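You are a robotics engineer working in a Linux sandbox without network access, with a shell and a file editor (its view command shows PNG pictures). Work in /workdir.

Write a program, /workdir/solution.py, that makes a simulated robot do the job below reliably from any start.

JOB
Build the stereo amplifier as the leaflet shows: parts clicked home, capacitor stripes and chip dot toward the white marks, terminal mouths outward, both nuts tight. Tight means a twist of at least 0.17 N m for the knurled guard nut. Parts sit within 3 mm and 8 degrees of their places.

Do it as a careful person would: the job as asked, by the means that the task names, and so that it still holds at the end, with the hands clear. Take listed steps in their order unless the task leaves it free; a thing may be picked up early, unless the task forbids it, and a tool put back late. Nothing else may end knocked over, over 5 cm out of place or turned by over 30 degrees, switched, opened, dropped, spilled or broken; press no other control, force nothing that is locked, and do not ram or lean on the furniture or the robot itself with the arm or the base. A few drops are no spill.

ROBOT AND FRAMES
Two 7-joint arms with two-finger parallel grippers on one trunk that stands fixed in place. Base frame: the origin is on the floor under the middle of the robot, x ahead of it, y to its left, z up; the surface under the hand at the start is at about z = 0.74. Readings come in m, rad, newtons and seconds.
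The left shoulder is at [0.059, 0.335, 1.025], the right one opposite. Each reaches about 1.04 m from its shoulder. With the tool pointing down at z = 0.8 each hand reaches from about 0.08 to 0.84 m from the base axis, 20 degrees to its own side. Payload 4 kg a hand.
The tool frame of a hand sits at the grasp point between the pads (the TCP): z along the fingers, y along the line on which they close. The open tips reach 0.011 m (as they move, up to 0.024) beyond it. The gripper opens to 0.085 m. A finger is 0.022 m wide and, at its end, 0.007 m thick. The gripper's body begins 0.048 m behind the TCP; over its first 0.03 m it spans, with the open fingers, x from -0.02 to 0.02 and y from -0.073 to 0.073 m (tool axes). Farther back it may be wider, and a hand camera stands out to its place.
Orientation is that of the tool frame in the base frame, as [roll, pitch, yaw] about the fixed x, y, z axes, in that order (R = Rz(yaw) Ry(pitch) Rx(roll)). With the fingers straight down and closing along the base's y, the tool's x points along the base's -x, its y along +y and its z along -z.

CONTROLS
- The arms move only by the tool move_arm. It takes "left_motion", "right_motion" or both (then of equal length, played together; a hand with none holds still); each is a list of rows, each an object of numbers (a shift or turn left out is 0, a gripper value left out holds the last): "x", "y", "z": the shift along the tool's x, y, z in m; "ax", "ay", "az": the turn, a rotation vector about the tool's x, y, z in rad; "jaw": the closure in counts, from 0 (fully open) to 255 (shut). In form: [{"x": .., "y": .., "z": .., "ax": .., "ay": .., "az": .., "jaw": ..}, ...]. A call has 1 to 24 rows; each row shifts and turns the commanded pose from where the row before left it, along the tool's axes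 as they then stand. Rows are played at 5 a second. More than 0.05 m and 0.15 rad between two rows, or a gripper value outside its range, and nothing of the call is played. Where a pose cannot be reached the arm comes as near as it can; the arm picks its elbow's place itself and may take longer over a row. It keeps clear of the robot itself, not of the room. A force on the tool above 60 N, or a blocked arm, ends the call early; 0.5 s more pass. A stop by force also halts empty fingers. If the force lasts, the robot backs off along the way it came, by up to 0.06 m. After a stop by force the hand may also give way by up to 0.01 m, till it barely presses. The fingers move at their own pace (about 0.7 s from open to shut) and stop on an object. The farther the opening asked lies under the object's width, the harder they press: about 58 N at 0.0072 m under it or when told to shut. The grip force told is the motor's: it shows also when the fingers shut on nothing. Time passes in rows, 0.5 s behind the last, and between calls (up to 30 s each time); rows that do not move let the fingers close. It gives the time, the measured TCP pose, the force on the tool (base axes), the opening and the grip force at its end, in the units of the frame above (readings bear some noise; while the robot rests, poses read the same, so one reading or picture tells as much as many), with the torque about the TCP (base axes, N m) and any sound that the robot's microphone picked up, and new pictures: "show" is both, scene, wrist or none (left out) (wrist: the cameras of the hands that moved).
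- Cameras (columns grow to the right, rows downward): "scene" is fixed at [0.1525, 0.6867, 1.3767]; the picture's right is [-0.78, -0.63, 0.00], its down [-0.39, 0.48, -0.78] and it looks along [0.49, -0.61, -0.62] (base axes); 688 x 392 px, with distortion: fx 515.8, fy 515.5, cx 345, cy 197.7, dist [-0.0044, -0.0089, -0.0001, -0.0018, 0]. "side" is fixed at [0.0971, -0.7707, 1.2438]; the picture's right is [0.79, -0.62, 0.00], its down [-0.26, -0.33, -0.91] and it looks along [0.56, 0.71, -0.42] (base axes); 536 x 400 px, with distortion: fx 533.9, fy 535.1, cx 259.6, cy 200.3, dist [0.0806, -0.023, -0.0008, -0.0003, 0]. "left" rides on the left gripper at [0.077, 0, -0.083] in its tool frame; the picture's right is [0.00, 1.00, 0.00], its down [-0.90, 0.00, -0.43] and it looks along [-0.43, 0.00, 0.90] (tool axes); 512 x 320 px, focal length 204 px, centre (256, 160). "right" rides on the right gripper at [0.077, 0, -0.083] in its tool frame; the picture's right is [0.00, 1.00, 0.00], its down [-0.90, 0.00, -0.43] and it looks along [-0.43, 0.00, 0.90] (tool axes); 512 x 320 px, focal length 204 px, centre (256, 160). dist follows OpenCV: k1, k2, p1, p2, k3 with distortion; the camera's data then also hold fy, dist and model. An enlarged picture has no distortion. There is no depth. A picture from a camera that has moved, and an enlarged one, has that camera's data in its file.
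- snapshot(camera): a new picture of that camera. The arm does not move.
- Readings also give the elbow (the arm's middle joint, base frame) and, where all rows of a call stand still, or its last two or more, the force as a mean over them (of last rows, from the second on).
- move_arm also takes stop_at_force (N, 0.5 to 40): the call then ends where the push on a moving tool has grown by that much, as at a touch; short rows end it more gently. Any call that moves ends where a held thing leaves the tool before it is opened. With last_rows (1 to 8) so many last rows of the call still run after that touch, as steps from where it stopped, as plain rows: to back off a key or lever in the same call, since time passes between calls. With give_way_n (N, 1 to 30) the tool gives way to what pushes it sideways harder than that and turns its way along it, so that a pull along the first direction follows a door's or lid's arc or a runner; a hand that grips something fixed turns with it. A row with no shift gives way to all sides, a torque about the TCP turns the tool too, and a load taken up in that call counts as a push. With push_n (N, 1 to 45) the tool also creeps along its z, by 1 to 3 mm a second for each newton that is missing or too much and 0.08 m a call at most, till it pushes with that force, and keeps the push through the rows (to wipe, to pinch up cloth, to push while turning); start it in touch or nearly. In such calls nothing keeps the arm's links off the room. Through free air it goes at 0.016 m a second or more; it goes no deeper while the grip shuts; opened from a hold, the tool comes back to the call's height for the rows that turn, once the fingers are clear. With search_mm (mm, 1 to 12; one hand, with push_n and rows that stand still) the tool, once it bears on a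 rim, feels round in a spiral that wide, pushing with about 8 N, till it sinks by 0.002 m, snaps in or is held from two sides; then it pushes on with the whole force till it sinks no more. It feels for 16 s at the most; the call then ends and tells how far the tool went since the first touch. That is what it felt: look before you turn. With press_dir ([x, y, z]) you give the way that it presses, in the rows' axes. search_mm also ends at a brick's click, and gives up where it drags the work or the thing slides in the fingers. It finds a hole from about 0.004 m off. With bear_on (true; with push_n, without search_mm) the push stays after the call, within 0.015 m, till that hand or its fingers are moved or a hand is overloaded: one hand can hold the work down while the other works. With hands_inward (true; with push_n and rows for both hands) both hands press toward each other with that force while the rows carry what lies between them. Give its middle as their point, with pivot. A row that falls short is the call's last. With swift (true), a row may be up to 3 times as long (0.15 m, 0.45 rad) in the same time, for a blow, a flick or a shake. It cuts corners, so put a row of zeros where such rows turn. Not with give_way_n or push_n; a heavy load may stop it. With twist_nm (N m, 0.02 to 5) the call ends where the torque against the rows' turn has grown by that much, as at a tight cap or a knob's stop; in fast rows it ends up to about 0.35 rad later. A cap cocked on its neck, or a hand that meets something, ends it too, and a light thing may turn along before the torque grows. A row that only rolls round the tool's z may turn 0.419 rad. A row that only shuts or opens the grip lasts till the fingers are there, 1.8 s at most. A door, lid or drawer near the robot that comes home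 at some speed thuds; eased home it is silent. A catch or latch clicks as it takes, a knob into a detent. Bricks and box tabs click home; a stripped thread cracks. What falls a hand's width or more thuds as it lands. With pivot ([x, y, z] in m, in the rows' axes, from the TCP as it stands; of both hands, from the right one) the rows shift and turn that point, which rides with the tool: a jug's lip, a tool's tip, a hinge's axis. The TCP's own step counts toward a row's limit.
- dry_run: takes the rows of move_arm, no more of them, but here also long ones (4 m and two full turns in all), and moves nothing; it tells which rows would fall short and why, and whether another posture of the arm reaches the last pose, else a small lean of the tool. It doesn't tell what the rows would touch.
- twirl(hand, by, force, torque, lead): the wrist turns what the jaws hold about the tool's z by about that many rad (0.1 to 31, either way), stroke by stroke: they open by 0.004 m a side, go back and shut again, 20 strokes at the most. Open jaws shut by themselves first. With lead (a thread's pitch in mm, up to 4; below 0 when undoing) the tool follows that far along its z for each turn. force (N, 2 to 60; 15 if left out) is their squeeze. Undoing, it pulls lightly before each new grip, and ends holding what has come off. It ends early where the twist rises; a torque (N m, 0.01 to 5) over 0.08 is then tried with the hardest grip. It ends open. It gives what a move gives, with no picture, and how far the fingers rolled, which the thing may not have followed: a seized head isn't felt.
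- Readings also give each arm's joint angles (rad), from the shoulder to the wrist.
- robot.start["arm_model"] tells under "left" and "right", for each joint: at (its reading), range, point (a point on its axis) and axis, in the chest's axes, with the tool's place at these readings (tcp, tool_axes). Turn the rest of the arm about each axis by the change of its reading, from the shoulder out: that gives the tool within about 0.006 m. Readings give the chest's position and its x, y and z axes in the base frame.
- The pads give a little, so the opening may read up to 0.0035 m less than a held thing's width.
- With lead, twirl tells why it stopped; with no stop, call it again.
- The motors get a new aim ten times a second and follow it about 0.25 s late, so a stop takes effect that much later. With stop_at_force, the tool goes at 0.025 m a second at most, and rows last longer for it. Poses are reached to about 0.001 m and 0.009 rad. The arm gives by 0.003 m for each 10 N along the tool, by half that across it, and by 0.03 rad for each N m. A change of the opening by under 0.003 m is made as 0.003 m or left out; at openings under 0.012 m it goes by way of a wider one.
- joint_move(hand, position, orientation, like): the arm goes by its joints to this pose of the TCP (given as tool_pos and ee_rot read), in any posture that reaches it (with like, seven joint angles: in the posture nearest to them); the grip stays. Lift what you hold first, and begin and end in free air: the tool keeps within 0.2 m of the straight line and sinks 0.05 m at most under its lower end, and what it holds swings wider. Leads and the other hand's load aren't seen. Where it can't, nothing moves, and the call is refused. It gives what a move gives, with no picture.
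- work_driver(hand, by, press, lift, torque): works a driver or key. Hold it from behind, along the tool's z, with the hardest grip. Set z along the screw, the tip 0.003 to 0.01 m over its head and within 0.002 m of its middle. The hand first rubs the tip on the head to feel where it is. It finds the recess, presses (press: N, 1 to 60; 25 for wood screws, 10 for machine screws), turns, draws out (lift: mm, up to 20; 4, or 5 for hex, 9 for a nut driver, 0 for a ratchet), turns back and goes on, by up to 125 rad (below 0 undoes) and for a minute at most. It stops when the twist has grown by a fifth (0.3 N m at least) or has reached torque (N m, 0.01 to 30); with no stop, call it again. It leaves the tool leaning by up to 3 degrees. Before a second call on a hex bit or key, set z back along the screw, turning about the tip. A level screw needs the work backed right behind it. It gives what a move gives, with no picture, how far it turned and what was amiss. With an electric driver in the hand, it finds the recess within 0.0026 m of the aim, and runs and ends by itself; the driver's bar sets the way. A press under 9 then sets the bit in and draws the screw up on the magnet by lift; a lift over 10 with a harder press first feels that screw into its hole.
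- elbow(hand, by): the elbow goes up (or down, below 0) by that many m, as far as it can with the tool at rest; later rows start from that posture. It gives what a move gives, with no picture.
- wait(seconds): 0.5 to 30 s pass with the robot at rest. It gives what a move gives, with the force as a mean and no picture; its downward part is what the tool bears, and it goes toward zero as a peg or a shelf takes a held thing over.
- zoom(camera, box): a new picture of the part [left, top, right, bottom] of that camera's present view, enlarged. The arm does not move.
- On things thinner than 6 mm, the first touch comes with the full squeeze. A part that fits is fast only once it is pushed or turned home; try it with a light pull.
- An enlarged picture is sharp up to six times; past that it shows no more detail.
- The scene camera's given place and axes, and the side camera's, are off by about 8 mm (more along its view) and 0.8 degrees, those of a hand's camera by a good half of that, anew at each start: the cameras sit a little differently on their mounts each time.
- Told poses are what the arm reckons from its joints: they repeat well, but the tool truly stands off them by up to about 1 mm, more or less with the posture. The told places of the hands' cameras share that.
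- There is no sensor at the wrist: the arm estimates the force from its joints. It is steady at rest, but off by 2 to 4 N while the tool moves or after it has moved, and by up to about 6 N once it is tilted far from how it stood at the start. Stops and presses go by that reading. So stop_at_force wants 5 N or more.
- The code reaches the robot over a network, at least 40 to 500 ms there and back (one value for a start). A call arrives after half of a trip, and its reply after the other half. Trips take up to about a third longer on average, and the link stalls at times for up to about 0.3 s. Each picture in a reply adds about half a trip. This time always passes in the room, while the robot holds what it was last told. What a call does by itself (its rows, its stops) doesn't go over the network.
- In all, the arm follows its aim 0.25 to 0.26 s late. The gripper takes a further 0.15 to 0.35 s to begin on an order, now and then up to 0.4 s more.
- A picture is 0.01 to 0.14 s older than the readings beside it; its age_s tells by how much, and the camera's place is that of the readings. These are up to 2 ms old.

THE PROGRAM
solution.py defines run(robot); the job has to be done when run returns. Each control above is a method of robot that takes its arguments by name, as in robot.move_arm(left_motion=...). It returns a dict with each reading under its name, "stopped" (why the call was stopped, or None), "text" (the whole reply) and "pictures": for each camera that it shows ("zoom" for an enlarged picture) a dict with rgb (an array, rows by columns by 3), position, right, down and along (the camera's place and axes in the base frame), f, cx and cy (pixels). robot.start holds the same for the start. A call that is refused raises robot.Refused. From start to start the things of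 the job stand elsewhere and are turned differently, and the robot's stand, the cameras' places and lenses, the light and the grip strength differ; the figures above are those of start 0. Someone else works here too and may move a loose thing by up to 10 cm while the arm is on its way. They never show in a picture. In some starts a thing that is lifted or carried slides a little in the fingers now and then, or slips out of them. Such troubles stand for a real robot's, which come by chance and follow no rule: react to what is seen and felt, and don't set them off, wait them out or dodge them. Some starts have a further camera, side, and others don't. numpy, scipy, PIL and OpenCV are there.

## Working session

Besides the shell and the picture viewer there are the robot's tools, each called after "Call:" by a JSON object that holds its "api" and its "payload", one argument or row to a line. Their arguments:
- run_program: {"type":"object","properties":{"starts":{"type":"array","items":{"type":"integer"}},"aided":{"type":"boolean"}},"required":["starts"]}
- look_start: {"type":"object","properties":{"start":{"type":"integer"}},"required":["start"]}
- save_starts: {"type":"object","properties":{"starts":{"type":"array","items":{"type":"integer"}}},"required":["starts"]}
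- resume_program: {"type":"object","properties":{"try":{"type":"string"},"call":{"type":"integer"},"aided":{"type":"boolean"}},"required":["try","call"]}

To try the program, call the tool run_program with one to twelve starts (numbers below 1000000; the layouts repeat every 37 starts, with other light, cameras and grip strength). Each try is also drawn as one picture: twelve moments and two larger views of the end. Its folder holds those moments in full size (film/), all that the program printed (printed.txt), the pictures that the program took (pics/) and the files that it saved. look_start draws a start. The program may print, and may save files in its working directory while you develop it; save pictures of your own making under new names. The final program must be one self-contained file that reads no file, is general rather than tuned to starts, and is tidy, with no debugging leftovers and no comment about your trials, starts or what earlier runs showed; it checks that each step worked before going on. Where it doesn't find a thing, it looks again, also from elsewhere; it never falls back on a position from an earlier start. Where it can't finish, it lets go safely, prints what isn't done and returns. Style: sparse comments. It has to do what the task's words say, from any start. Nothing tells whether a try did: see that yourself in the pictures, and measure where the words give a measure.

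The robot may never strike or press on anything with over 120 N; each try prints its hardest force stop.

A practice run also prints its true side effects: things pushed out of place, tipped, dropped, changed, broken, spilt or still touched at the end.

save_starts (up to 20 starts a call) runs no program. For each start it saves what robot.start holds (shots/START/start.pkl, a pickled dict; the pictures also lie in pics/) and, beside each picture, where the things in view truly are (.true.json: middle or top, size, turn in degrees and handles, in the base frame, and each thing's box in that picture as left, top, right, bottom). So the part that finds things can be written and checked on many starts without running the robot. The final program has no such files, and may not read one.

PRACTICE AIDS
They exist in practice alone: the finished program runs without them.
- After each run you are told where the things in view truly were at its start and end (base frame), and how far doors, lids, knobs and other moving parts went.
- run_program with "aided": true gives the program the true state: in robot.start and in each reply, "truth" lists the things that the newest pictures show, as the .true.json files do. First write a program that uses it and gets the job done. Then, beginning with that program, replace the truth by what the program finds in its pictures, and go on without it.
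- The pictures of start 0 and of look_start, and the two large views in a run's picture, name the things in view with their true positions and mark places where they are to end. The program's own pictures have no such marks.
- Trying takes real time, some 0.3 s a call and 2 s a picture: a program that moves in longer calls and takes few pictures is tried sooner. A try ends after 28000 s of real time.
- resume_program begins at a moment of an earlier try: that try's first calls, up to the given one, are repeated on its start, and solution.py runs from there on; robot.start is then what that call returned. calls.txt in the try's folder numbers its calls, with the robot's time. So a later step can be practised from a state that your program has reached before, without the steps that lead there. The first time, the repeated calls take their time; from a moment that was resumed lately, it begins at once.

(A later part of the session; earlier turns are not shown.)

```bash
cd /workdir; cat src/h_*.py src/i_*.py
```

```text
# ---------------------------------------------------------------- looking about

LEANS = [np.eye(3)] + [turn(heading(a * DEG) * lean * DEG) for lean in (14, 28, 42) for a in range(0, 360, 45)]
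ATTITUDES = np.array([lean @ spin(yaw * DEG) @ DOWN for lean in LEANS for yaw in range(0, 360, 15)])
SLANTS = [EZ] + [heading(a * DEG, 22 * DEG) for a in (180, 90, 270)]


class Workshop:
    """Both arms and what they know of the bench, in the board's frame."""

    def __init__(self, robot):
        self.robot = robot
        self.arms = [Arm(robot, hand) for hand in HANDS]
        self.active = None
        self.board, self.leaflet = HERE, frame(p=[0.2, 0.046, TABLE])
        self.bench = bare_bench(self.leaflet)
        self.clutter = np.zeros(Relief.SIZE, np.uint8)
        self.things, self.references = [], []
        self.wary = True

    def relief(self, without=(), bare=False):
        """What the hands must keep clear of; while the bench isn't known, they keep high."""
        relief = Relief(np.maximum(self.bench.heights, 0.09) if self.wary and not bare else self.bench.heights)
        relief.add(CHASSIS, self.board).add(BOARD, self.board)
        for thing in self.things:
            if thing not in without:
                thing.add_to(relief)
        return relief

    def park(self, arm):
        if arm.twist() > 1:
            arm.unwind(self.relief())
        arm.withdraw((0.27, 0.22, -0.02), self.relief())

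    def take_turn(self, arm):
        """One arm works at a time; the other waits aside."""
        if self.active is not arm:
            self.park(self.arms[arm is self.arms[0]])
            self.active = arm

    def look(self, point, distance, width, dislike, arms=None, sights=(0, 17, 34)):
        """A picture of the point. dislike rates directions from the point to the camera."""
        relief, options = self.relief(), []
        screens = self.relief([t for t in self.things if not t.kind or np.linalg.norm(t.spot - point) < 0.025], bare=True)
        for sight, arm in itertools.product(sights, arms or self.arms):
            back = ATTITUDES @ heading(0, np.pi - sight * DEG)
            poses = frame(ATTITUDES, point + back * distance - ATTITUDES @ CAMERA[:3, 3])
            strain = arm.strain(poses)
            hidden = ~screens.lets_see(point, point + back * distance)
            cost = (dislike(back) + 6 * np.maximum(strain - 0.25, 0) + 1.5 * np.arccos(-ATTITUDES[:, 2, 2].clip(-1, 1))
                    + 0.25 * np.abs(arm.posture(poses)[2] - arm.joints[6]) + 1.5 * (arm is not self.active) + 12 * hidden)
            options += [(cost[k], arm, poses[k]) for k in np.flatnonzero(strain < 0.9)]
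        failures = 0
        for _, arm, pose in sorted(options, key=lambda option: option[0]):
            if relief.passes(pose, WIDE):
                self.take_turn(arm)
                try:
                    arm.travel(pose, relief, opening=WIDE)
                except OutOfReach:
                    failures += 1
                    if failures < 6:
                        continue
                    raise
                arm.rest()
                return arm.photo(point, width)
        raise OutOfReach("no place to look from")

    def look_down(self, point, slant=EZ, distance=0.3, width=0.44):
        return self.look(point, distance, width, lambda back: -25 * back @ slant, sights=(14,))

    def find_board(self):
        """Sets both arms' frames roughly on the board."""
        level = 0.74 - TABLE
        for attempt in range(4):
            views = [arm.photo() for arm in self.arms]
            patches = [blue_patch(view, level) for view in views]
            found = [pose for pose, sides in patches if np.abs(sides / MM - BOARD_SIZE).max() < 30]
            if found:
                for arm in self.arms:
                    arm.agree(frame(p=-np.mean(found, 0)[:3, 3]))
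                return views
            for arm in self.arms:
                spot = [0.42 + 0.05 * attempt, arm.side * (0.16 + 0.06 * attempt), 1.05]
                arm.follow(line(arm.aim, frame(DOWN, spot)))
        raise Stuck("the board isn't to be seen")

    def calibrate(self, arm):
        """Finds how the camera sits on the hand, and sets the arm's frame on the board."""
        self.take_turn(arm)
        arm.grip(0.04)
        arm.rest()
        finger_view = arm.photo(apply(arm.tool, [0, 0, 0.003]), 0.095)
        fingers = fit_fingers(finger_view, arm.camera)
        arm.mount = inverse(finger_view.told) @ finger_view.tool @ inverse(fingers.pose) @ finger_view.pose
        sightings = []
        for yaw, x, y in ((0, 0, 35), (0, 0, -35), (90, 0, 0), (180, 0, 0), (45, 0, 0), (135, 0, 0), (20, -20, 0)):
            around = heading(np.pi + arm.side * yaw * DEG, 17 * DEG)
            spot = np.array([x, y, 0]) * MM
            view = self.look(spot, 0.27, 0.42 if 40 < yaw < 140 else 0.36, lambda back: -150 * back @ around, [arm], (17,))
            seen = fit_board(view, sightings[-1][1].pose if sightings else blue_patch(view, 0)[0])
            log('cal', arm.hand, yaw, seen.support); keep(view, f'cal_{arm.hand}_{len(sightings)}')
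            if seen.support > 0.6:
                sightings.append((view, seen))
            if len(sightings) == 4:
                arm.mount, board, misses = solve_mount(sightings, finger_view, fingers, arm.mount)
                log('mount', fingers.support, gap(HERE, arm.mount) / np.repeat([MM, DEG], 3), 'board', gap(HERE, board) / np.repeat([MM, DEG], 3), misses.round(1))
                keep(finger_view, f'fin_{arm.hand}')
                return arm.agree(inverse(board))
        raise Trouble(f"the {arm.hand} camera couldn't be set on the board")

    def get_bearings(self):
        views = self.find_board()
        for arm, view in zip(self.arms, views):
            self.calibrate(arm)
            view.told = arm.agreed @ view.told
            arm.placed(view)
        seen = fit_leaflet(views)
        log('leaflet', seen.support, gap(HERE, seen.pose) / np.repeat([MM, DEG], 3))
        if seen.support > 0.5:
            self.leaflet = seen.pose
            self.bench = bare_bench(self.leaflet)
        spots = np.array([[0.04, -0.01, 0], [0.04, 0.11, 0]])
        self.references = [(spot, self.look_down(spot)) for spot in spots]
        for _, view in self.references: keep(view, 'ref')

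    def find_board_again(self):
        built = [thing for thing in self.things if thing.place is not None]
        for slant in SLANTS:
            self.wary = True
            guess, sides = blue_patch(self.look_down(self.board[:3, 3], slant, 0.34, 0.56), 0)
            guess = guess @ frame(p=EX * (BOARD_SIZE[0] * MM - sides[0]) / 2)  # the guard plate may hide its far side
            view = self.look_down(guess[:3, 3], slant, 0.27, 0.38)
            view.screens += [(thing.kind.shape, guess @ thing.place) for thing in built]
            seen = fit_board(view, guess)
            log('REFIND', keep(view, 'refind'), sides * 1e3, seen.support, gap(HERE, guess) / np.repeat([MM, DEG], 3), gap(HERE, seen.pose) / np.repeat([MM, DEG], 3))
            if seen.support > 0.55:
                board = frame(turn_onto(seen.pose[:3, 2], EZ) @ seen.pose[:3, :3], seen.pose[:3, 3] * [1, 1, 0])
                if np.abs(apply(board, BOARD_RIM.hull) - apply(self.board, BOARD_RIM.hull)).max() > 1.5 * MM:
                    self.board = board
                for thing in built:
                    thing.see(thing.kind, self.board @ thing.place)
                self.wary = False
                return
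        raise Stuck("the board isn't to be found again")

    def parts(self):
        parts = [(t.kind.shape, t.pose) for t in self.things if t.kind]
        return parts + [(shape, lifted(pose, -0.017)) for shape, pose in parts if shape.radius > 0.1]

    def known(self):
        return [(HOLDERS, HERE), (CHASSIS, self.board), (BOARD, self.board), (LEAFLET, self.leaflet), *self.parts()]

    def survey(self, slant, near=None):
        """Looks over the bench from above, or only near a point; gives the pictures."""
        x, y = np.meshgrid(np.arange(-0.3, 0.35, 0.01), np.arange(-0.52, 0.6, 0.01), indexing="ij")
        cells, views = np.stack([x, y, 0 * x + MAT + 0.006], -1), []
        unseen = np.abs((x - 0.01) / 0.33) ** 2.5 + np.abs((y - 0.03) / 0.53) ** 2.5 < 1
        if near is not None:
            unseen = np.hypot(x - near[0], y - near[1]) < 0.13
        unseen &= self.relief(bare=True).height(cells, 8) < MAT + MM
        for side in (y < 0, y >= 0)[::1 if self.active is self.arms[1] else -1]:
            while True:
                gain = cv2.GaussianBlur((unseen & side).astype(np.float32), (0, 0), 6, borderType=cv2.BORDER_CONSTANT)
                nearby = np.linalg.norm(cells - self.active.tool[:3, 3], axis=2)
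                i, j = np.unravel_index((gain * (unseen & side) / (0.6 + nearby)).argmax(), gain.shape)
                if gain[i, j] < 0.02 or not unseen[i, j]:
                    break
                unseen[max(i - 2, 0):i + 3, max(j - 2, 0):j + 3] = False
                with contextlib.suppress(OutOfReach):
                    views.append(self.look_down(cells[i, j], slant))
                    log('sv', cells[i, j], float(gain[i, j]), keep(views[-1], 'sv'))
                    self.note_patches(views[-1], odd_patches(views[-1], self.known()))
                    unseen[unseen] = ~views[-1].shows(cells[unseen], 14, self.known())
        self.wary = False
        return views

    def search_chassis(self):
        """Takes the first pictures of the chassis again, to see what has come to lie on it."""
        for spot, before in self.references:
            arm = self.arms[HANDS.index(before.hand)]
            self.take_turn(arm)
            with contextlib.suppress(OutOfReach):
                arm.travel(self.board @ before.tool, self.relief(), opening=WIDE)
                arm.rest()
                view = arm.photo(apply(self.board, spot), 0.44)
                for patch in changed_patches(view, before, self.board, self.parts()):
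                    log('changed', keep(view, 'again') if 0 else '', patch.points.mean(0) * 1e3, patch.width, patch.length, float(patch.tint))
                    self.note_thing(patch, 2.6 - 4 * min(patch.tint, 0.4) + (patch.width < 13))
                keep(view, 'again')

    def note_patches(self, view, patches):
        for patch in patches:
            spot = patch.points.mean(0)
            if patch.width > 65 and patch.tint > 0.3 or patch.cut and abs(spot[1] - 0.04) > 0.485 and patch.length > 60:
                self.note_clutter(patch.points)
            else:
                self.note_thing(patch, patch.cut + 2 * (patch.width < 19) + angle(view.pose[:3, 3] - spot, EZ))

    def note_thing(self, patch, doubt):
        thing = Thing(patch.points.mean(0), cv2.convexHull(patch.points[:, :2].astype(np.float32))[:, 0], doubt)
        twins = [t for t in self.things if not t.kind and np.linalg.norm((t.spot - thing.spot)[:2]) < 0.02]
        if patch.length < 120 and all(doubt < twin.doubt for twin in twins):
            self.things = [t for t in self.things if t not in twins] + [thing]

    def look_closely(self, point, earlier, width=0.115):
        """A slanting close view, from another side than the earlier ones."""
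        sides = [unit((view.pose[:3, 3] - point)[:2]) for view in earlier]

        def dislike(back):
            alike = sum(3 * np.maximum(unit(back[:, :2]) @ side + 0.4, 0) ** 2 for side in sides)
            return ((np.arccos(back[:, 2]) - 36 * DEG) / (11 * DEG)) ** 2 + alike

        return self.look(point, 0.2, width, dislike)

    def note_clutter(self, points):
        """Large things such as cloths are taken for steep heaps."""
        cells = self.bench.cells(points)
        self.clutter[cells[:, 0], cells[:, 1]] = 1
        self.clutter = cv2.morphologyEx(self.clutter, cv2.MORPH_CLOSE, np.ones((9, 9)))
        depth = cv2.distanceTransform(self.clutter, cv2.DIST_L2, 3) * MM
        heap = np.where(depth > 0, TABLE + np.minimum(0.03 + 2 * depth, 0.115), TABLE)
        self.bench = Relief(np.maximum(self.bench.heights, heap).astype(np.float32))

    def missing(self):
        return [kind for kind in KIT if sum(thing.kind is kind for thing in self.things) < len(kind.places)]

    def loose(self, kinds=KIT):
        return [thing for thing in self.things if thing.kind in kinds and thing.place is None]

    def screens(self, near, without=None):
        """The board, the chassis and the parts that may hide something near a point."""
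        parts = [t for t in self.things if t.kind and t is not without and np.linalg.norm(t.spot - near) < 0.13]
        return [(BOARD, self.board), (CHASSIS, self.board)] + [(t.kind.shape, t.pose) for t in parts]

    def guesses(self, views, spot, tilted):
        floors = floors_round(spot, self.relief([thing for thing in self.things if thing.place is None], bare=True))
        found = recognise(views, spot, floors, [kind for kind in self.missing() if kind is not PLATE], tilted, self.screens(spot))
        spots = np.array([thing.spot for thing in self.things if thing.kind] + [EZ])
        return [g for g in found if np.linalg.norm(spots - apply(g.pose, g.kind.shape.middle), axis=1).min() > 0.01]

    def examine(self, thing):
        """Looks at a thing from several sides; it stays on the list only if it is a missing part."""
        views, spot = [], thing.spot
        try:
            while len(views) < 4:
                views.append(self.look_closely(spot, views))
                guesses = self.guesses(views, spot, False)
                if len(views) > 1 and not (guesses and convincing(guesses[0])):
                    guesses = sorted(guesses + self.guesses(views, spot, True), key=lambda guess: -guess.merit)
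                best = guesses[0] if guesses else Guess(None, None, 0, 0)
                log('exam', spot * 1e3, keep(views[-1], 'close'), best.kind and best.kind.name, best.support, best.merit, guesses and lead(guesses))
                if len(views) > 1 and convincing(best) and lead(guesses) > (15, 10, 4)[len(views) - 2]:
                    return thing.see(best.kind, best.pose)
                if len(views) > 1 and best.merit < (0, 15, 15)[len(views) - 2]:
                    break
                if convincing(best):
                    spot = apply(best.pose, best.kind.shape.middle)
        except OutOfReach:
            pass
        self.things.remove(thing)

    def examine_all(self, done):
        """Examines things, the likeliest and nearest first, till no part is missing; done collects their spots."""
        while set(self.missing()) - {PLATE} and not all(thing.kind for thing in self.things):
            spots = np.array([thing.spot for thing in self.things if thing.kind] + [EZ])
            thing = min((thing for thing in self.things if not thing.kind),
                        key=lambda t: max(t.doubt, 0.9) + 1.5 * np.linalg.norm(t.spot - self.active.tool[:3, 3])
                        + 4 * (np.linalg.norm((spots - t.spot)[:, :2], axis=1).min() < 0.03))
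            if any(np.linalg.norm(thing.spot - spot) < 0.008 for spot in done):
                self.things.remove(thing)
            else:
                done.append(thing.spot)
                self.examine(thing)
        self.things = [thing for thing in self.things if thing.kind]

    def find_plate(self, slant, near):
        """The guard plate is too long for a close look. It comes on rails behind the board."""
        spots = [(0.135, 0.046), (0.05, 0.3), (0.05, -0.22), (-0.17, 0.2), (-0.17, -0.12)] if near is None else [near[:2]]
        for spot in spots:
            with contextlib.suppress(OutOfReach):
                pose, sides = orange_patch(self.look_down(np.r_[spot, -0.01], slant, 0.33, 0.6), -0.01)
                log('orange', pose[:3, 3] * 1e3, sides * 1e3)
                if sides[1] > 0.13:
                    across = pose[:3, 0] * np.sign(pose[0, 0] or 1)
                    views = [self.look_down(pose[:3, 3], unit(EZ - lean * across), 0.28, 0.4) for lean in (-0.1, 0.55)]
                    seen = fit_plate(views)
                    log('plate', seen.support, gap(HERE, seen.pose) / np.repeat([MM, DEG], 3), [keep(view, 'plate') for view in views])
                    if seen.support > 0.6:
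                        return self.things.append(Thing(None).see(PLATE, seen.pose))

    def gather(self, kinds, slants, near=None):
        """Searches till no part of these kinds is missing; all over the bench, or only near a point."""
        for slant in slants:
            if PLATE in kinds and PLATE in self.missing():
                self.find_plate(slant, near)
            if not set(kinds) & set(self.missing()) - {PLATE}:
                continue
            log('search', [k.name for k in self.missing()], near)
            first, done = self.wary, []
            views = self.survey(slant, near)
            self.examine_all(done)
            by_chassis = near is None or np.linalg.norm(near - apply(self.board, CHASSIS.middle)) < 0.3
            if set(kinds) & set(self.missing()) and by_chassis and not first:
                self.search_chassis()
                self.examine_all(done)
            if self.missing():
                for view in views:
                    self.note_patches(view, odd_patches(view, self.known()))
                self.examine_all(done)


# ---------------------------------------------------------------- how to hold a part

SLACK = 7 * MM
Grasps = namedtuple("Grasps", "turns widths spots costs")
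Move = namedtuple("Move", "cost arm grasp hold width start end")


@functools.lru_cache(None)
def grasps_of(kind):
    """Ways to hold a kind: the tool's turns in the part's frame, and for each some places of the TCP with their costs."""
    rows = []
    for side, tilt in itertools.product(kind.sides, np.arange(0, 360, 10) * DEG):
        size, closing = np.r_[side.section, side.top - side.bottom], np.eye(3)[side.axis]
        middle = EZ * (side.top + side.bottom) / 2
        patch = np.stack(np.meshgrid(*(np.linspace(-s, s, int(s / 0.4) + 1) for s in size * (1 - closing) / 2)), -1).reshape(-1, 3)
        ahead = turn(closing * tilt) @ (EX if side.axis == 2 else -EZ)
        across = np.cross(closing, ahead)
        x, z = patch @ across, patch @ ahead
        steps = np.arange(-8, 9) * max(1.5, np.ptp(x) / 16) if kind.folds or abs(ahead[2]) < 0.999 else np.zeros(17)
        offset, depth = (a.ravel() for a in np.meshgrid(steps, z.min() + np.arange(3, 24) * (1 if np.ptp(z) > 14 else 0.7)))
        inset = np.minimum(FINGER / MM - np.abs(x - offset[:, None]), depth[:, None] - z)
        touch = np.clip(inset, 0, 1)
        touch /= touch.sum(1, keepdims=True) + 1e-9
        spread = np.sqrt(np.maximum(touch @ (x * x + z * z) - (touch @ x) ** 2 - (touch @ z) ** 2, 1e-3))
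        tips = middle + offset[:, None] * across + depth[:, None] * ahead
        costs = (7 / spread + 5 / inset.max(1).clip(0.01, 8) + 0.04 * np.abs(touch @ x - offset) + 0.03 * np.abs(touch @ x)
                 + 0.05 * np.maximum(depth - z.min() - 14, 0))
        lowest = tips[:, 2] - FINGER / MM * abs(across[2]) - 38 * max(ahead[2], 0)
        costs[(costs > 11) | (lowest < side.floor) | (depth - (kind.shape.hull / MM - middle).dot(ahead).min() > 36)] = np.inf
        width = size[side.axis] * MM
        for sense in (1, -1):
            rows.append((np.c_[sense * across, sense * closing, ahead], width, tips * MM - ahead * tip_depth(width), costs))
    return Grasps(*(np.array(column) for column in zip(*rows)))


class Stand:
    """What it costs each arm to use each grasp on a part that stands in one of some poses.

    shunned lists arms with the tool poses in which they had trouble.
    """

    def __init__(self, arms, kind, poses, relief, shunned, lean=65 * DEG, lean_cost=1.0):
        grasps = self.grasps = grasps_of(kind)
        self.arms, self.poses = arms, poses
        self.costs = np.full((len(arms), *grasps.costs.shape), np.inf, np.float32)
        self.choice = np.zeros(self.costs.shape, np.uint8)
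        for k, pose in enumerate(poses):
            tools = pose @ frame(grasps.turns, grasps.spots.mean(1))
            leans, skews = np.arccos(-tools[:, 2, 2].clip(-1, 1)), np.abs(tools[:, 2, 1])
            strains = np.array([np.maximum(arm.strain(tools), arm.strain(shifted(tools, EZ * 0.05))) for arm in arms])
            efforts = 5 * np.maximum(strains - 0.3, 0) ** 2 + 0.3 * strains + lean_cost * leans ** 2 + 2 * skews
            for arm, tool in shunned:
                near = np.linalg.norm(tools[:, :3, 3] - tool[:3, 3], axis=1) < 0.035
                efforts[arms.index(arm)] += 2.5 * near * ((tools[:, :3, :3] * tool[:3, :3]).sum((1, 2)) > 2.8)
            efforts[(strains > 0.92) | (leans > lean + 0.01) | (skews > 0.6)] = np.inf
            for g in np.flatnonzero(np.isfinite(efforts).any(0)):
                worth = np.isfinite(grasps.costs[g]) & (efforts[:, g, None] < self.costs[:, g]).any(0)
                worth[worth] = relief.admits(tools[g, :3, :3], apply(pose, grasps.spots[g, worth]), grasps.widths[g] + SLACK)
                better = worth & (efforts[:, g, None] < self.costs[:, g])
                self.costs[:, g] = np.where(better, efforts[:, g, None], self.costs[:, g])
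                self.choice[:, g][better] = k
        self.usable = np.isfinite(self.costs).any((0, 2))

    def move_to(self, other):
        """The best way to take the part from here to there."""
        shared = np.flatnonzero(self.usable & other.usable)
        if not len(shared):
            return Move(np.inf, *[None] * 6)
        costs = self.costs[:, shared] + other.costs[:, shared] + self.grasps.costs[shared]
        a, g, m = np.unravel_index(costs.argmin(), costs.shape)
        cost, g = costs[a, g, m], shared[g]
        return Move(cost, self.arms[a], (a, g), frame(self.grasps.turns[g], self.grasps.spots[g, m]), self.grasps.widths[g],
                    self.poses[self.choice[a, g, m]], other.poses[other.choice[a, g, m]])


def views_of(kind, pose):
    """The poses that tell the same of a part; a round one is first spun till its x is level."""
    if not kind.folds:
        pose = pose @ frame(spin(np.arctan2(-pose[2, 0], pose[2, 1])))
        return pose @ kind.twins[::2 if abs(pose[2, 2]) > 0.8 else 12]
    return pose @ kind.twins


def resting(kind, R, spot):
    return frame(R, spot - [*(R @ kind.shape.middle)[:2], (kind.shape.hull @ R[2]).min()])


def free_spots(arms, relief, near):
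    """Level places with room round them to put a part down on, the best first."""
    x, y = np.meshgrid(np.arange(-0.26, 0.13, 0.01), np.arange(-0.42, 0.45, 0.01), indexing="ij")
    spots = np.stack([x, y, 0 * x], -1).reshape(-1, 3)
    spots[:, 2] = relief.height(spots)
    ring = heading(np.arange(16) * np.pi / 8, np.full(16, np.pi / 2)).T
    level = (np.abs(relief.height(spots[:, None] + 0.035 * ring) - spots[:, 2:]).max(1) < MM) & (spots[:, 2] < MAT + MM)
    spots = spots[level & (relief.height(spots, 30) < spots[:, 2] + MM)]
    crowding = sum(np.mean(relief.height(spots[:, None] + r * ring, 14) > spots[:, 2:] + 0.01, 1) for r in (0.05, 0.075, 0.1))
    spans = np.array([np.abs(np.linalg.norm((spots - arm.shoulder)[:, :2], axis=1) - 0.53) for arm in arms])
    costs = 1.5 * crowding + 8 * spans.min(0) + 5 * spans.max(0) + np.linalg.norm(spots - near, axis=1)
    while np.isfinite(costs).any():
        spot = spots[costs.argmin()]
        costs[np.linalg.norm(spots - spot, axis=1) < 0.09] = np.inf
        yield spot


def plan(arms, kind, pose, place, relief, shunned):
    """The next move toward the place, if any, and whether it ends there or on the bench, for a new grasp."""
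    detour = 3.5
    here = Stand(arms, kind, views_of(kind, pose), relief, shunned)
    there = Stand(arms, kind, views_of(kind, lifted(place, kind.short)), relief, shunned, kind.lean, 3.0)
    direct = here.move_to(there)
    best, total = direct, direct.cost
    rests = kind.turns(kind.ups, 30 * DEG) if here.usable.any() and there.usable.any() else []
    for k, spot in enumerate(free_spots(arms, relief, pose[:3, 3]) if rests else ()):
        if total < 2 * grasps_of(kind).costs.min() + detour + 2 + 6 * k or k > 3:
            break
        stages = [Stand(arms, kind, views_of(kind, resting(kind, R, spot)), relief, shunned) for R in rests]
        onward = np.array([stage.move_to(there).cost for stage in stages])
        moves = [here.move_to(stage) for stage in stages]
        for stage, move, rest in zip(stages, moves, onward):
            if np.isfinite(move.cost) and not np.isfinite(rest):
                rest = detour + min([stage.move_to(stages[j]).cost + onward[j] for j in np.argsort(onward)[:12]])
            if move.cost + detour + rest < total:
                best, total = move, move.cost + detour + rest
    return (best if np.isfinite(total) else None), best is direct


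def pressing_poses(arms, top, relief, shift=0 * EZ):
    """Arms, and poses in which their shut finger tips touch the top of a part and can go on by the shift; the best first."""
    corners = np.c_[oblong(22, 14) * MM, np.full(4, tip_depth(SHUT))] @ np.swapaxes(ATTITUDES, 1, 2)
    lowest = corners[..., 2:] < corners[..., 2:].min(1, keepdims=True) + 0.5 * MM
    poses = frame(ATTITUDES, top - (corners * lowest).sum(1) / lowest.sum(1))
    options = []
    for arm in arms:
        strain = np.maximum(arm.strain(poses), arm.strain(shifted(poses, shift)))
        costs = strain.clip(0.3) + 4 * np.arccos(-poses[:, 2, 2].clip(-1, 1)) + 0.05 * np.abs(arm.posture(poses)[2] - arm.joints[6])
        options += [(costs[k] + 0.2 * (arm is not arms[0]), arm, poses[k]) for k in np.flatnonzero(strain < 0.9)]
    for _, arm, pose in sorted(options, key=lambda option: option[0]):
        if relief.admits(pose[:3, :3], pose[:3, 3] - EZ * 2 * MM + np.outer((0, 0.5, 1), shift), SHUT).all():
            yield arm, pose


def way_out(kind, pose, relief):
    """The shift that takes a part farthest into the open without meeting anything."""
    hull, ring = apply(pose, kind.shape.hull), heading(np.arange(24) * np.pi / 12, np.full(24, np.pi / 2)).T

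    def cost(shift):
        met = (relief.height(hull + shift * np.linspace(0.2, 1, 8)[:, None, None]) > hull[:, 2] + MM).mean()
        round_it = relief.height(hull.mean(0) + shift + ring * np.array([0.025, 0.045, 0.07])[:, None, None])
        return met + np.clip(round_it - hull[:, 2].min(), 0, 0.03).mean()

    return min(ring * 0.04, key=cost)
```

```bash
cd /workdir; cat src/j_*.py; cd dev; cat t_log.py t_exp.py t_res.py build.py lg.sh
```

```text
# ---------------------------------------------------------------- taking a part and putting it in

class Errand:
    """One move of one part by one hand. held is the part's pose in the tool's frame."""

    def __init__(self, shop, thing, move):
        self.shop, self.thing, self.move = shop, thing, move
        self.arm, self.kind, self.held = move.arm, thing.kind, inverse(move.hold)
        self.opening, self.window = move.width + SLACK, min(0.075 + 2.2 * thing.kind.shape.radius, 0.4)
        self.taken = self.carrying = False
        self.snaps = shop.snaps()

    def middle(self):
        return apply(self.arm.tool @ self.held, self.kind.shape.middle)

    def clicked(self):
        return self.shop.snaps() > self.snaps

    def sight(self, pose):
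        """The part's pose as the hand above it sees it, and the way from it to the camera."""
        kind, spot = self.kind, self.thing.spot
        self.arm.rest()
        view, screens, best = self.arm.photo(spot, self.window), self.shop.screens(spot, self.thing), None
        for shift in [0 * EZ] + [4 * MM * heading(a * DEG) for a in range(0, 360, 60)]:
            prior = held_loosely(shifted(pose, shift), np.eye(3), (3, 3, 0.25), (0.3, 0.3, 4))
            seen = rated([view], kind, prior[0], (3, 2, 1, 0.6, 0.5), prior, screens)
            best = seen if best is None or seen.merit > best.merit else best
            if convincing(best) and best.support > 0.78:
                break
        view.held, view.name = pose, kind.name
        log('sight', keep(view, 'sight'), best.support, best.merit, (best.pose[:3, 3] - pose[:3, 3]) * 1e3, gap(pose, best.pose)[3:] / DEG)
        if best.support < 0.62 or best.merit < 5:
            raise Gone(f"the {kind.name} isn't where it was")
        return kind.twin_near(best.pose, pose), view.pose[:3, 3] - spot

    def reach_round(self, pose, ray):
        """Lowers the fingers beside the part. Where they come near the ground, they feel for it and so correct the pose."""
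        arm, move = self.arm, self.move
        fingers = apply(move.start @ move.hold, hand_points(round(self.opening / MM))[0])
        room, grasp = self.shop.relief([self.thing]).room(fingers, 0), pose @ move.hold
        depth = room + 2.5 * MM if room < 3 * MM else 0
        arm.settle(lifted(grasp, 0.03), 0.8 * MM)
        if arm.feel_down(grasp[2, 3] - depth, 7) > depth + 3 * MM:
            raise Blocked(f"the fingers met something beside the {self.kind.name}")
        log('down', room * 1e3, (arm.tool[:3, 3] - grasp[:3, 3]) * 1e3, arm.force)
        if depth:
            arm.follow([lifted(arm.aim, grasp[2, 3] - depth - arm.aim[2, 3])] * 2)
            ground = arm.tool[2, 3] - grasp[2, 3] + room
            log('ground', ground * 1e3, arm.force)
            if ground > -1.5 * MM:
                return shifted(pose, ray / ray[2] * ground)
        return pose

    def pick(self):
        shop, arm, move, middle = self.shop, self.arm, self.move, self.kind.shape.middle
        shop.take_turn(arm)
        pose = lifted(move.start, self.thing.error)
        arm.travel(lifted(pose @ move.hold, 0.05), shop.relief(), opening=self.opening, onward=0.053)
        pose = self.reach_round(*self.sight(pose))
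        arm.settle(pose @ move.hold, 0.5 * MM)
        self.held = shifted(self.held, (apply(inverse(arm.tool) @ pose, middle) - apply(self.held, middle)) * [1, 0, 1])
        arm.grip(move.width - 9 * MM)
        log('grip', arm.opening * 1e3, move.width * 1e3, arm.force, gap(pose @ move.hold, arm.tool)[:3] * 1e3, arm.reply[arm.hand + '_grasp_force'])
        if not -3.6 * MM < arm.opening - move.width < 1.6 * MM:
            raise Gone(f"the fingers didn't close on the {self.kind.name} as they should")
        arm.holding, self.taken, self.carrying = arm.opening, True, True
        arm.rise(0.045)
        arm.rest()
        self.see_hold(arm.photo(self.middle(), self.window), 0.3)

    def see_hold(self, view, play):
        """Measures how the part sits between the pads. It may have slid down or swung since it was last seen."""
        kind, pose, closing = self.kind, view.tool @ self.held, view.tool[:3, 1]
        middle, down = apply(pose, kind.shape.middle), unit(closing * closing[2] - EZ)
        axes, screens, fits = np.c_[np.cross(closing, down), closing, down], self.shop.screens(middle, self.thing), []
        for slide, swing in ((0, 0), (2, 0), (4, 0), (6.5, 0), (9, 0), *itertools.product((0, 3), (-8, 8, -17, 17))):
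            Q = turn(closing * swing * DEG)
            start = frame(Q, middle - Q @ middle + down * slide * MM) @ pose
            prior = held_loosely(start, axes, (0.7 * play, 0.25, 1.5 if slide else play), (0.3, 2 if swing else 0.4, 0.3))
            seen = fit([view], kind.shape, start, (2, 1.2, 0.8, 0.5), prior, screens)
            fits.append((seen.support - 0.06 * bool(fits) - 0.004 * (slide + abs(swing)), seen.pose))
            if fits[0][0] > 0.8:
                break
        new = inverse(view.tool) @ kind.twin_near(max(fits, key=lambda f: f[0])[1], pose)
        view.held, view.name = self.held, kind.name
        log('hand', keep(view, 'hand'), fits[0][0], max(f[0] for f in fits), int(np.argmax([f[0] for f in fits])), (apply(new, kind.shape.middle) - apply(self.held, kind.shape.middle)) * 1e3, (self.held[:3, :3] @ gap(self.held, new)[3:] / DEG)[1], self.arm.opening * 1e3)
        self.held = new

    def carry(self, pose, height):
        """Brings the part so high over a pose."""
        shape = self.kind.shape
        load = apply(self.held, np.vstack([shape.hull[::3], shape.edge[::8]]))
        self.arm.travel(lifted(pose, height) @ inverse(self.held), self.shop.relief([self.thing]), load, onward=height + 0.004)
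        self.arm.rest()

    def let_go(self, pose):
        self.arm.grip(self.opening)
        self.thing.see(self.kind, pose)
        self.carrying = False
        self.arm.rise(0.05)

    def put_down(self, pose):
        arm = self.arm
        self.carry(pose, 0.03)
        self.see_hold(arm.photo(self.middle(), self.window), 0.15)
        goal = pose @ inverse(self.held)
        arm.follow(line(arm.aim, lifted(goal, 0.025)))
        height = arm.feel_down(goal[2, 3] - 4 * MM) - 4 * MM
        log('put', (arm.tool[:3, 3] - goal[:3, 3]) * 1e3, arm.force)
        if height > 6 * MM and pose is not self.move.start:
            raise Blocked(f"something lies where the {self.kind.name} was to be put down")
        self.let_go(arm.tool @ self.held)

    def see_board(self, view, screens):
        """The board's pose as this view has it, with the arm's error in that posture."""
        board = self.shop.board
        seen = fit([view], BOARD, board, (2.5, 1.5, 0.8, 0.5), (board, stiffness(MM, 0.1 * DEG)), screens[2:])
        point = view.onto_level(view.size / 2, 0)
        log('board', seen.support, len(seen.matches[0][0].points), (apply(seen.pose @ inverse(board), point) - point) * 1e3, gap(board, seen.pose)[3:] / DEG)
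        if seen.support < 0.4:
            raise Shifted("the board isn't where it was")
        return seen.pose

    def line_up(self, seat, rim):
        """Brings the part over its seat; gives the tool's pose for when it is home."""
        self.carry(self.shop.board @ seat, rim + 0.009)
        middle = self.middle()
        view = self.arm.photo(middle - EZ * (rim / 2 + 0.008), self.window + 0.04 + rim)
        self.see_hold(view, 0.15)
        board = self.see_board(view, self.shop.screens(middle, self.thing) + [(self.kind.shape, view.tool @ self.held)])
        return board @ seat @ inverse(self.held)

    def insert(self, place):
        """Sets the part into its place as far as the fingers' hold can push it; gives how high it then stood."""
        arm, kind = self.arm, self.kind
        seat = kind.twin_near(place, inverse(self.shop.board) @ self.move.end)
        rim = kind.rim - place[2, 3]
        entered = rim - max(1.2 * MM, rim / 4)
        for attempt in range(3):
            goal = self.line_up(seat, rim)
            arm.settle(lifted(goal, rim + 2.5 * MM))
            height = arm.feel_down(goal[2, 3] - 4 * MM) - 4 * MM
            log('touch', (arm.tool[:3, 3] - goal[:3, 3]) * 1e3, 'rim', rim * 1e3, arm.force)
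            sunk = height < entered
            if height > (entered if kind.push or kind is NUT else 2.5 * MM) and not self.clicked():
                found = "two sides" in arm.push(10, search_mm=3)["text"]
                arm.ease_off()
                height = arm.feel_down(goal[2, 3] - 4 * MM) - 4 * MM
                sunk = height < entered or (found or attempt == 2) and height < rim + MM < 6 * MM
                log('searched', sunk, (arm.tool[:3, 3] - goal[:3, 3]) * 1e3)
            if kind.push and not self.clicked():
                arm.push(min(kind.push, 14))
                if kind.push > 14 and not self.clicked():
                    arm.push(kind.push)
                arm.ease_off()
            log('pushed', self.clicked(), (arm.tool[:3, 3] - goal[:3, 3]) * 1e3)
            if (sunk and (kind is not NUT or self.screw(attempt == 2))) or self.clicked():
                self.let_go(self.shop.board @ seat)
                return height
            arm.rise(goal[2, 3] + rim + 0.009 - arm.tool[2, 3])
        raise Trouble(f"the {kind.name} doesn't go in")

    def screw(self, for_good):
        """Turns the nut down till it is tight. One that jams early or doesn't take is undone, to be set on anew."""
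        arm, turned = self.arm, 0.0
        arm.push(6)
        for _ in range(6):
            turned += arm.twirl(25)
            if "torque" in (arm.reply["stopped"] or ""):
                break
        else:
            turned = 0.0
        if turned > 22:
            return True
        if for_good:
            self.shop.doubts.append("a nut didn't come tight")
            return True
        for _ in range(6):
            if arm.twirl(-25) == 0 or arm.opening < self.move.width + 2 * MM:
                break
        if abs(arm.opening - self.move.width) > 3.6 * MM:
            raise Gone("the nut didn't come off in the hand")
        arm.holding = arm.opening
        return False

    def inspect(self, place):
        """Looks whether the part stands in its place."""
        shop, kind, spot = self.shop, self.kind, self.thing.spot
        self.arm.rest()
        view = self.arm.photo(spot, self.window + 0.04)
        board = self.see_board(view, shop.screens(spot))
        screens, fits = [(BOARD, board), *shop.screens(spot, self.thing)[2:]], []
        for height in (0, kind.short + 2 * MM):
            prior = held_loosely(lifted(board @ place, height), np.eye(3), (0.4, 0.4, 2), (2, 2, 2))
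            fits.append(fit([view], kind.shape, prior[0], (2.5, 1.5, 0.8, 0.5), prior, screens))
        seen = max(fits, key=lambda f: f.support)
        view.held, view.name = board @ place, kind.name
        log('seated', keep(view, 'seated'), seen.support, (seen.pose[:3, 3] - (board @ place)[:3, 3]) * 1e3, gap(board @ place, seen.pose)[3:] / DEG)
        if seen.support < 0.45 and not self.clicked():
            raise Gone(f"the {kind.name} isn't to be seen in its place")

    def press_home(self, place):
        """Presses on the part's top with shut fingers; tells whether it is home."""
        kind = self.kind
        arm, pose = self.shop.poise(apply(self.shop.board @ place, EZ * kind.shape.high[2]), self.thing)
        arm.feel_down(pose[2, 3] - 3 * MM)
        log('press', arm.hand, (arm.tool[:3, 3] - pose[:3, 3]) * 1e3)
        for force in (20, 33, 45) if kind.push else (10,):
            if not self.clicked():
                arm.push(force)
        if kind.push and not self.clicked():
            arm.play([lifted(arm.aim, -k * MM) for k in (1, 2, 3, 4, 4, 4)])
            log('  extra', arm.force, extra(arm.reply))
        arm.ease_off()
        height = arm.tool[2, 3] - pose[2, 3]
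        log('pressed', self.clicked(), (arm.tool[:3, 3] - pose[:3, 3]) * 1e3)
        arm.rise(0.04)
        return self.clicked() if kind.push else height < 2.5 * MM

    def build_in(self, place):
        """Tells whether the part is home."""
        height = self.insert(place)
        self.inspect(place)
        if self.clicked() if self.kind.push else self.kind is NUT or height < 2.5 * MM:
            return True
        return self.press_home(place)


# ---------------------------------------------------------------- the whole job

class Assembly(Workshop):

    def __init__(self, robot):
        super().__init__(robot)
        self.errand = self.thing = None
        self.shunned, self.doubts = [], []

    def snaps(self):
        return sum(arm.snaps for arm in self.arms)

    def poise(self, top, thing, shift=0 * EZ):
        """Brings shut fingers over the top of a part; gives the arm and the pose in which they touch it."""
        arms = sorted(self.arms, key=lambda arm: arm is not self.active)
        for arm, pose in itertools.islice(pressing_poses(arms, top, self.relief([thing]), shift), 0, 24, 4):
            self.take_turn(arm)
            with contextlib.suppress(OutOfReach):
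                arm.travel(lifted(pose, 0.03), self.relief(), opening=SHUT, onward=0.035)
                arm.settle(lifted(pose, 0.012), 0.6 * MM)
                return arm, pose
        raise OutOfReach(f"the fingers can't get at the {thing.kind.name}")

    def draw_out(self, thing):
        """Draws a part that no grasp fits into the open, under the finger tips."""
        shift = way_out(thing.kind, thing.true_pose, self.relief([thing]))
        log('DRAG', thing.kind.name, thing.spot * 1e3, shift * 1e3)
        arm, pose = self.poise(np.r_[thing.spot[:2], apply(thing.pose, thing.kind.shape.hull)[:, 2].max()], thing, shift)
        arm.feel_down(pose[2, 3] - 8 * MM)
        arm.push(6, shift)
        arm.ease_off()
        raise Gone(f"the {thing.kind.name} has been drawn out")

    def next_move(self, kind, place):
        """Plans an errand for a loose part of the kind; tells whether it ends in the place."""
        if not self.loose([kind]):
            self.gather([kind], SLANTS)
        things = sorted(self.loose([kind]), key=lambda thing: np.linalg.norm(thing.spot - self.active.tool[:3, 3]))
        if not things:
            raise Stuck(f"no {kind.name} is to be found")
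        for self.thing in things:
            move, last = plan(self.arms, kind, self.thing.true_pose, self.board @ place, self.relief([self.thing]), self.shunned)
            if move:
                log('== PLAN', kind.name, move.arm.hand, *(round(float(np.sign(T[2, 0]) * angle(T[:3, 2], -EZ) / DEG)) for T in (move.start @ move.hold, move.end @ move.hold)), float(move.cost), last, self.thing.spot * 1e3, move.end[:3, 3] * 1e3)
                self.errand = Errand(self, self.thing, move)
                return last
        self.draw_out(self.thing)

    def recover(self, trouble):
        """Frees the hand, and looks again at what the trouble has put in doubt."""
        arm, errand, thing = self.active, self.errand, self.thing
        arm.give_way()
        near = thing.spot if thing and isinstance(trouble, Gone) and not (errand and errand.carrying) else arm.tool[:3, 3]
        if errand and (arm.holding or not errand.taken):
            self.shunned.append((errand.arm, (errand.move.end if errand.taken else errand.move.start) @ errand.move.hold))
        if arm.holding:
            arm.rise(0.03)
            errand.put_down(errand.move.start)
        elif arm.tool[2, 3] < 0.12:
            arm.grip(max(arm.opening, errand.opening if errand else 0))
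            arm.rise(0.05)
        lost = [thing] if isinstance(trouble, Gone) or errand and errand.carrying else []
        if isinstance(trouble, Blocked):
            lost += [t for t in self.loose() if np.linalg.norm((t.spot - near)[:2]) < 0.12]
        self.things = [t for t in self.things if t.kind and t not in lost]
        self.errand = self.thing = None
        if isinstance(trouble, (Shifted, Blocked)):
            self.find_board_again()
        self.gather([t.kind for t in lost if t], SLANTS[:2], near)

    def build_in(self, kind, place):
        """Works at one part till it is home."""
        trouble, unheard = None, 0
        for _ in range(20):
            try:
                if trouble:
                    self.recover(trouble)
                trouble = self.errand = self.thing = None
                last = self.next_move(kind, place)
                self.errand.pick()
                if not last:
                    self.errand.put_down(self.errand.move.end)
                    continue
                home = self.errand.build_in(place)
                unheard += not home
                if home or unheard > 2:
                    self.doubts += [f"the {kind.name} may not be fully home"] * (not home)
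                    self.thing.place, self.shunned = place, []
                    return
            except Trouble as error:
                log('TROUBLE', type(error).__name__, error, self.active.tool[:3, 3] * 1e3)
                trouble = error
        raise Stuck(f"the {kind.name} couldn't be put in: {trouble}")

    def prepare(self):
        for step in (self.get_bearings, lambda: self.gather(KIT, SLANTS[:2])):
            for attempt in range(3):
                try:
                    step()
                    break
                except Trouble as trouble:
                    log('TROUBLE', type(trouble).__name__, trouble)
                    if attempt == 2:
                        raise Stuck(trouble)

    def clear_off(self):
        """Sets down what a hand still holds, and takes both hands away."""
        for arm in self.arms:
            with contextlib.suppress(Trouble):
                if arm.holding:
                    arm.feel_down(TABLE)
                    arm.grip(arm.opening + SLACK)
                if arm.tool[2, 3] < 0.12:
                    arm.rise(0.05)
            with contextlib.suppress(Trouble):
                self.park(arm)


import pickle, time, collections, traceback
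np.set_printoptions(precision=1, suppress=True, linewidth=220)
_n = collections.Counter(); _t0 = time.time()
def log(*a):
    with open('log.txt', 'a') as f: print(f'[{time.time()-_t0:.0f}]', *(f'{x:.2f}' if isinstance(x, float) else x for x in a), file=f)
def keep(v, n):
    _n[n] += 1; n = f'{n}_{_n[n]:03d}'
    d = {k: x for k, x in v.__dict__.items() if k in ('rgb','f','centre','size','told','pose','hand','opening','tool','held','name')}
    pickle.dump(d, open(n + '.pkl', 'wb')); return n
def extra(reply):
    return ' | '.join(l for l in reply['text'].split('\n') if not re.match(r'\s*(left_|right_|time_s|chest|(left|right) joints allow)', l))[:400].replace('the force on the tool changed by as much as was asked; the commanded pose now lies on the row\'s line, as far along as the tool got', 'touch')
def checkpoint(w, name):
    d = dict(things=[{**t.__dict__, 'kind': t.kind.name} for t in w.things if t.kind], leaflet=w.leaflet, board=w.board, heights=w.bench.heights.astype(np.float16), active=w.active.hand,
             arms=[{k: v for k, v in a.__dict__.items() if k not in ('robot', 'reply')} for a in w.arms])
    pickle.dump(d, open(name + '.ck', 'wb')); log('CHECKPOINT', name, 'time', w.active.reply['time_s'])
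def restore(robot, path):
    d = pickle.load(open(path, 'rb')); w = Assembly.__new__(Assembly); w.robot = robot; w.arms = []
    for s in d['arms']:
        a = Arm.__new__(Arm); a.__dict__.update(s); a.robot = robot; w.arms.append(a)
    w.active = w.arms[HANDS.index(d['active'])]; w.leaflet = d['leaflet']; w.board = d.get('board', HERE); w.bench = bare_bench(w.leaflet); w.surveyed = True; w.overviews = []
    w.bench = Relief(np.where(d['heights'] > .013, np.maximum(d['heights'], w.bench.heights), w.bench.heights).astype(np.float32))
    w.clutter = np.zeros(Relief.SIZE, np.uint8); w.things = []
    for s in d['things']:
        t = Thing(None); t.__dict__.update(s); t.kind = [k for k in KIT if k.name == s['kind']][0]; w.things.append(t)
    for a in w.arms: a.rest()
    return w
def build(w, skip=0, stop=99):
    todo = [(k, p) for k in KIT for p in k.places]
    for n, (kind, place) in list(enumerate(todo))[skip:stop]:
        w.build_in(kind, place); checkpoint(w, f'p{n + 1}')

def run(robot):
    try:
        w = Assembly(robot)
        w.get_bearings(); w.find_plate(); w.gather(); checkpoint(w, 'p0')
        build(w)
        for a in w.arms: w.park(a)
    except Exception:
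        log(traceback.format_exc()); print(traceback.format_exc()[-200:])

def run(robot):
    try:
        w = restore(robot, '/workdir/runs/012_start8/found.ck')
        w.gather(np.array([.17, -.347, 0])); checkpoint(w, 'p0')
        build(w)
        for a in w.arms: w.park(a)
    except Exception:
        log(traceback.format_exc()); print(traceback.format_exc()[-200:])
import glob,sys
src=''.join(open(f).read() for f in sorted(glob.glob('/workdir/src/[a-y]_*.py')))
open('/workdir/dev/S.py','w').write(src)
if len(sys.argv)>1:
    open('/workdir/solution.py','w').write(src+''.join(open(f).read() for f in sys.argv[1:] if f!='final'))
#!/bin/bash
# lg.sh RUN [egrep pattern to keep]
grep -v -E '^\[[0-9]+\] (cal|sv|mount|exam|CHECKPOINT) ' /workdir/runs/$1/log.txt | grep -E "${2:-.}" | sed -E 's/^\[[0-9]+\] //; s/ +/ /g; s/\[ /[/g; s/ \]/]/g; s/(sight|hand|seated)_//' | cut -c1-${3:-170}
```

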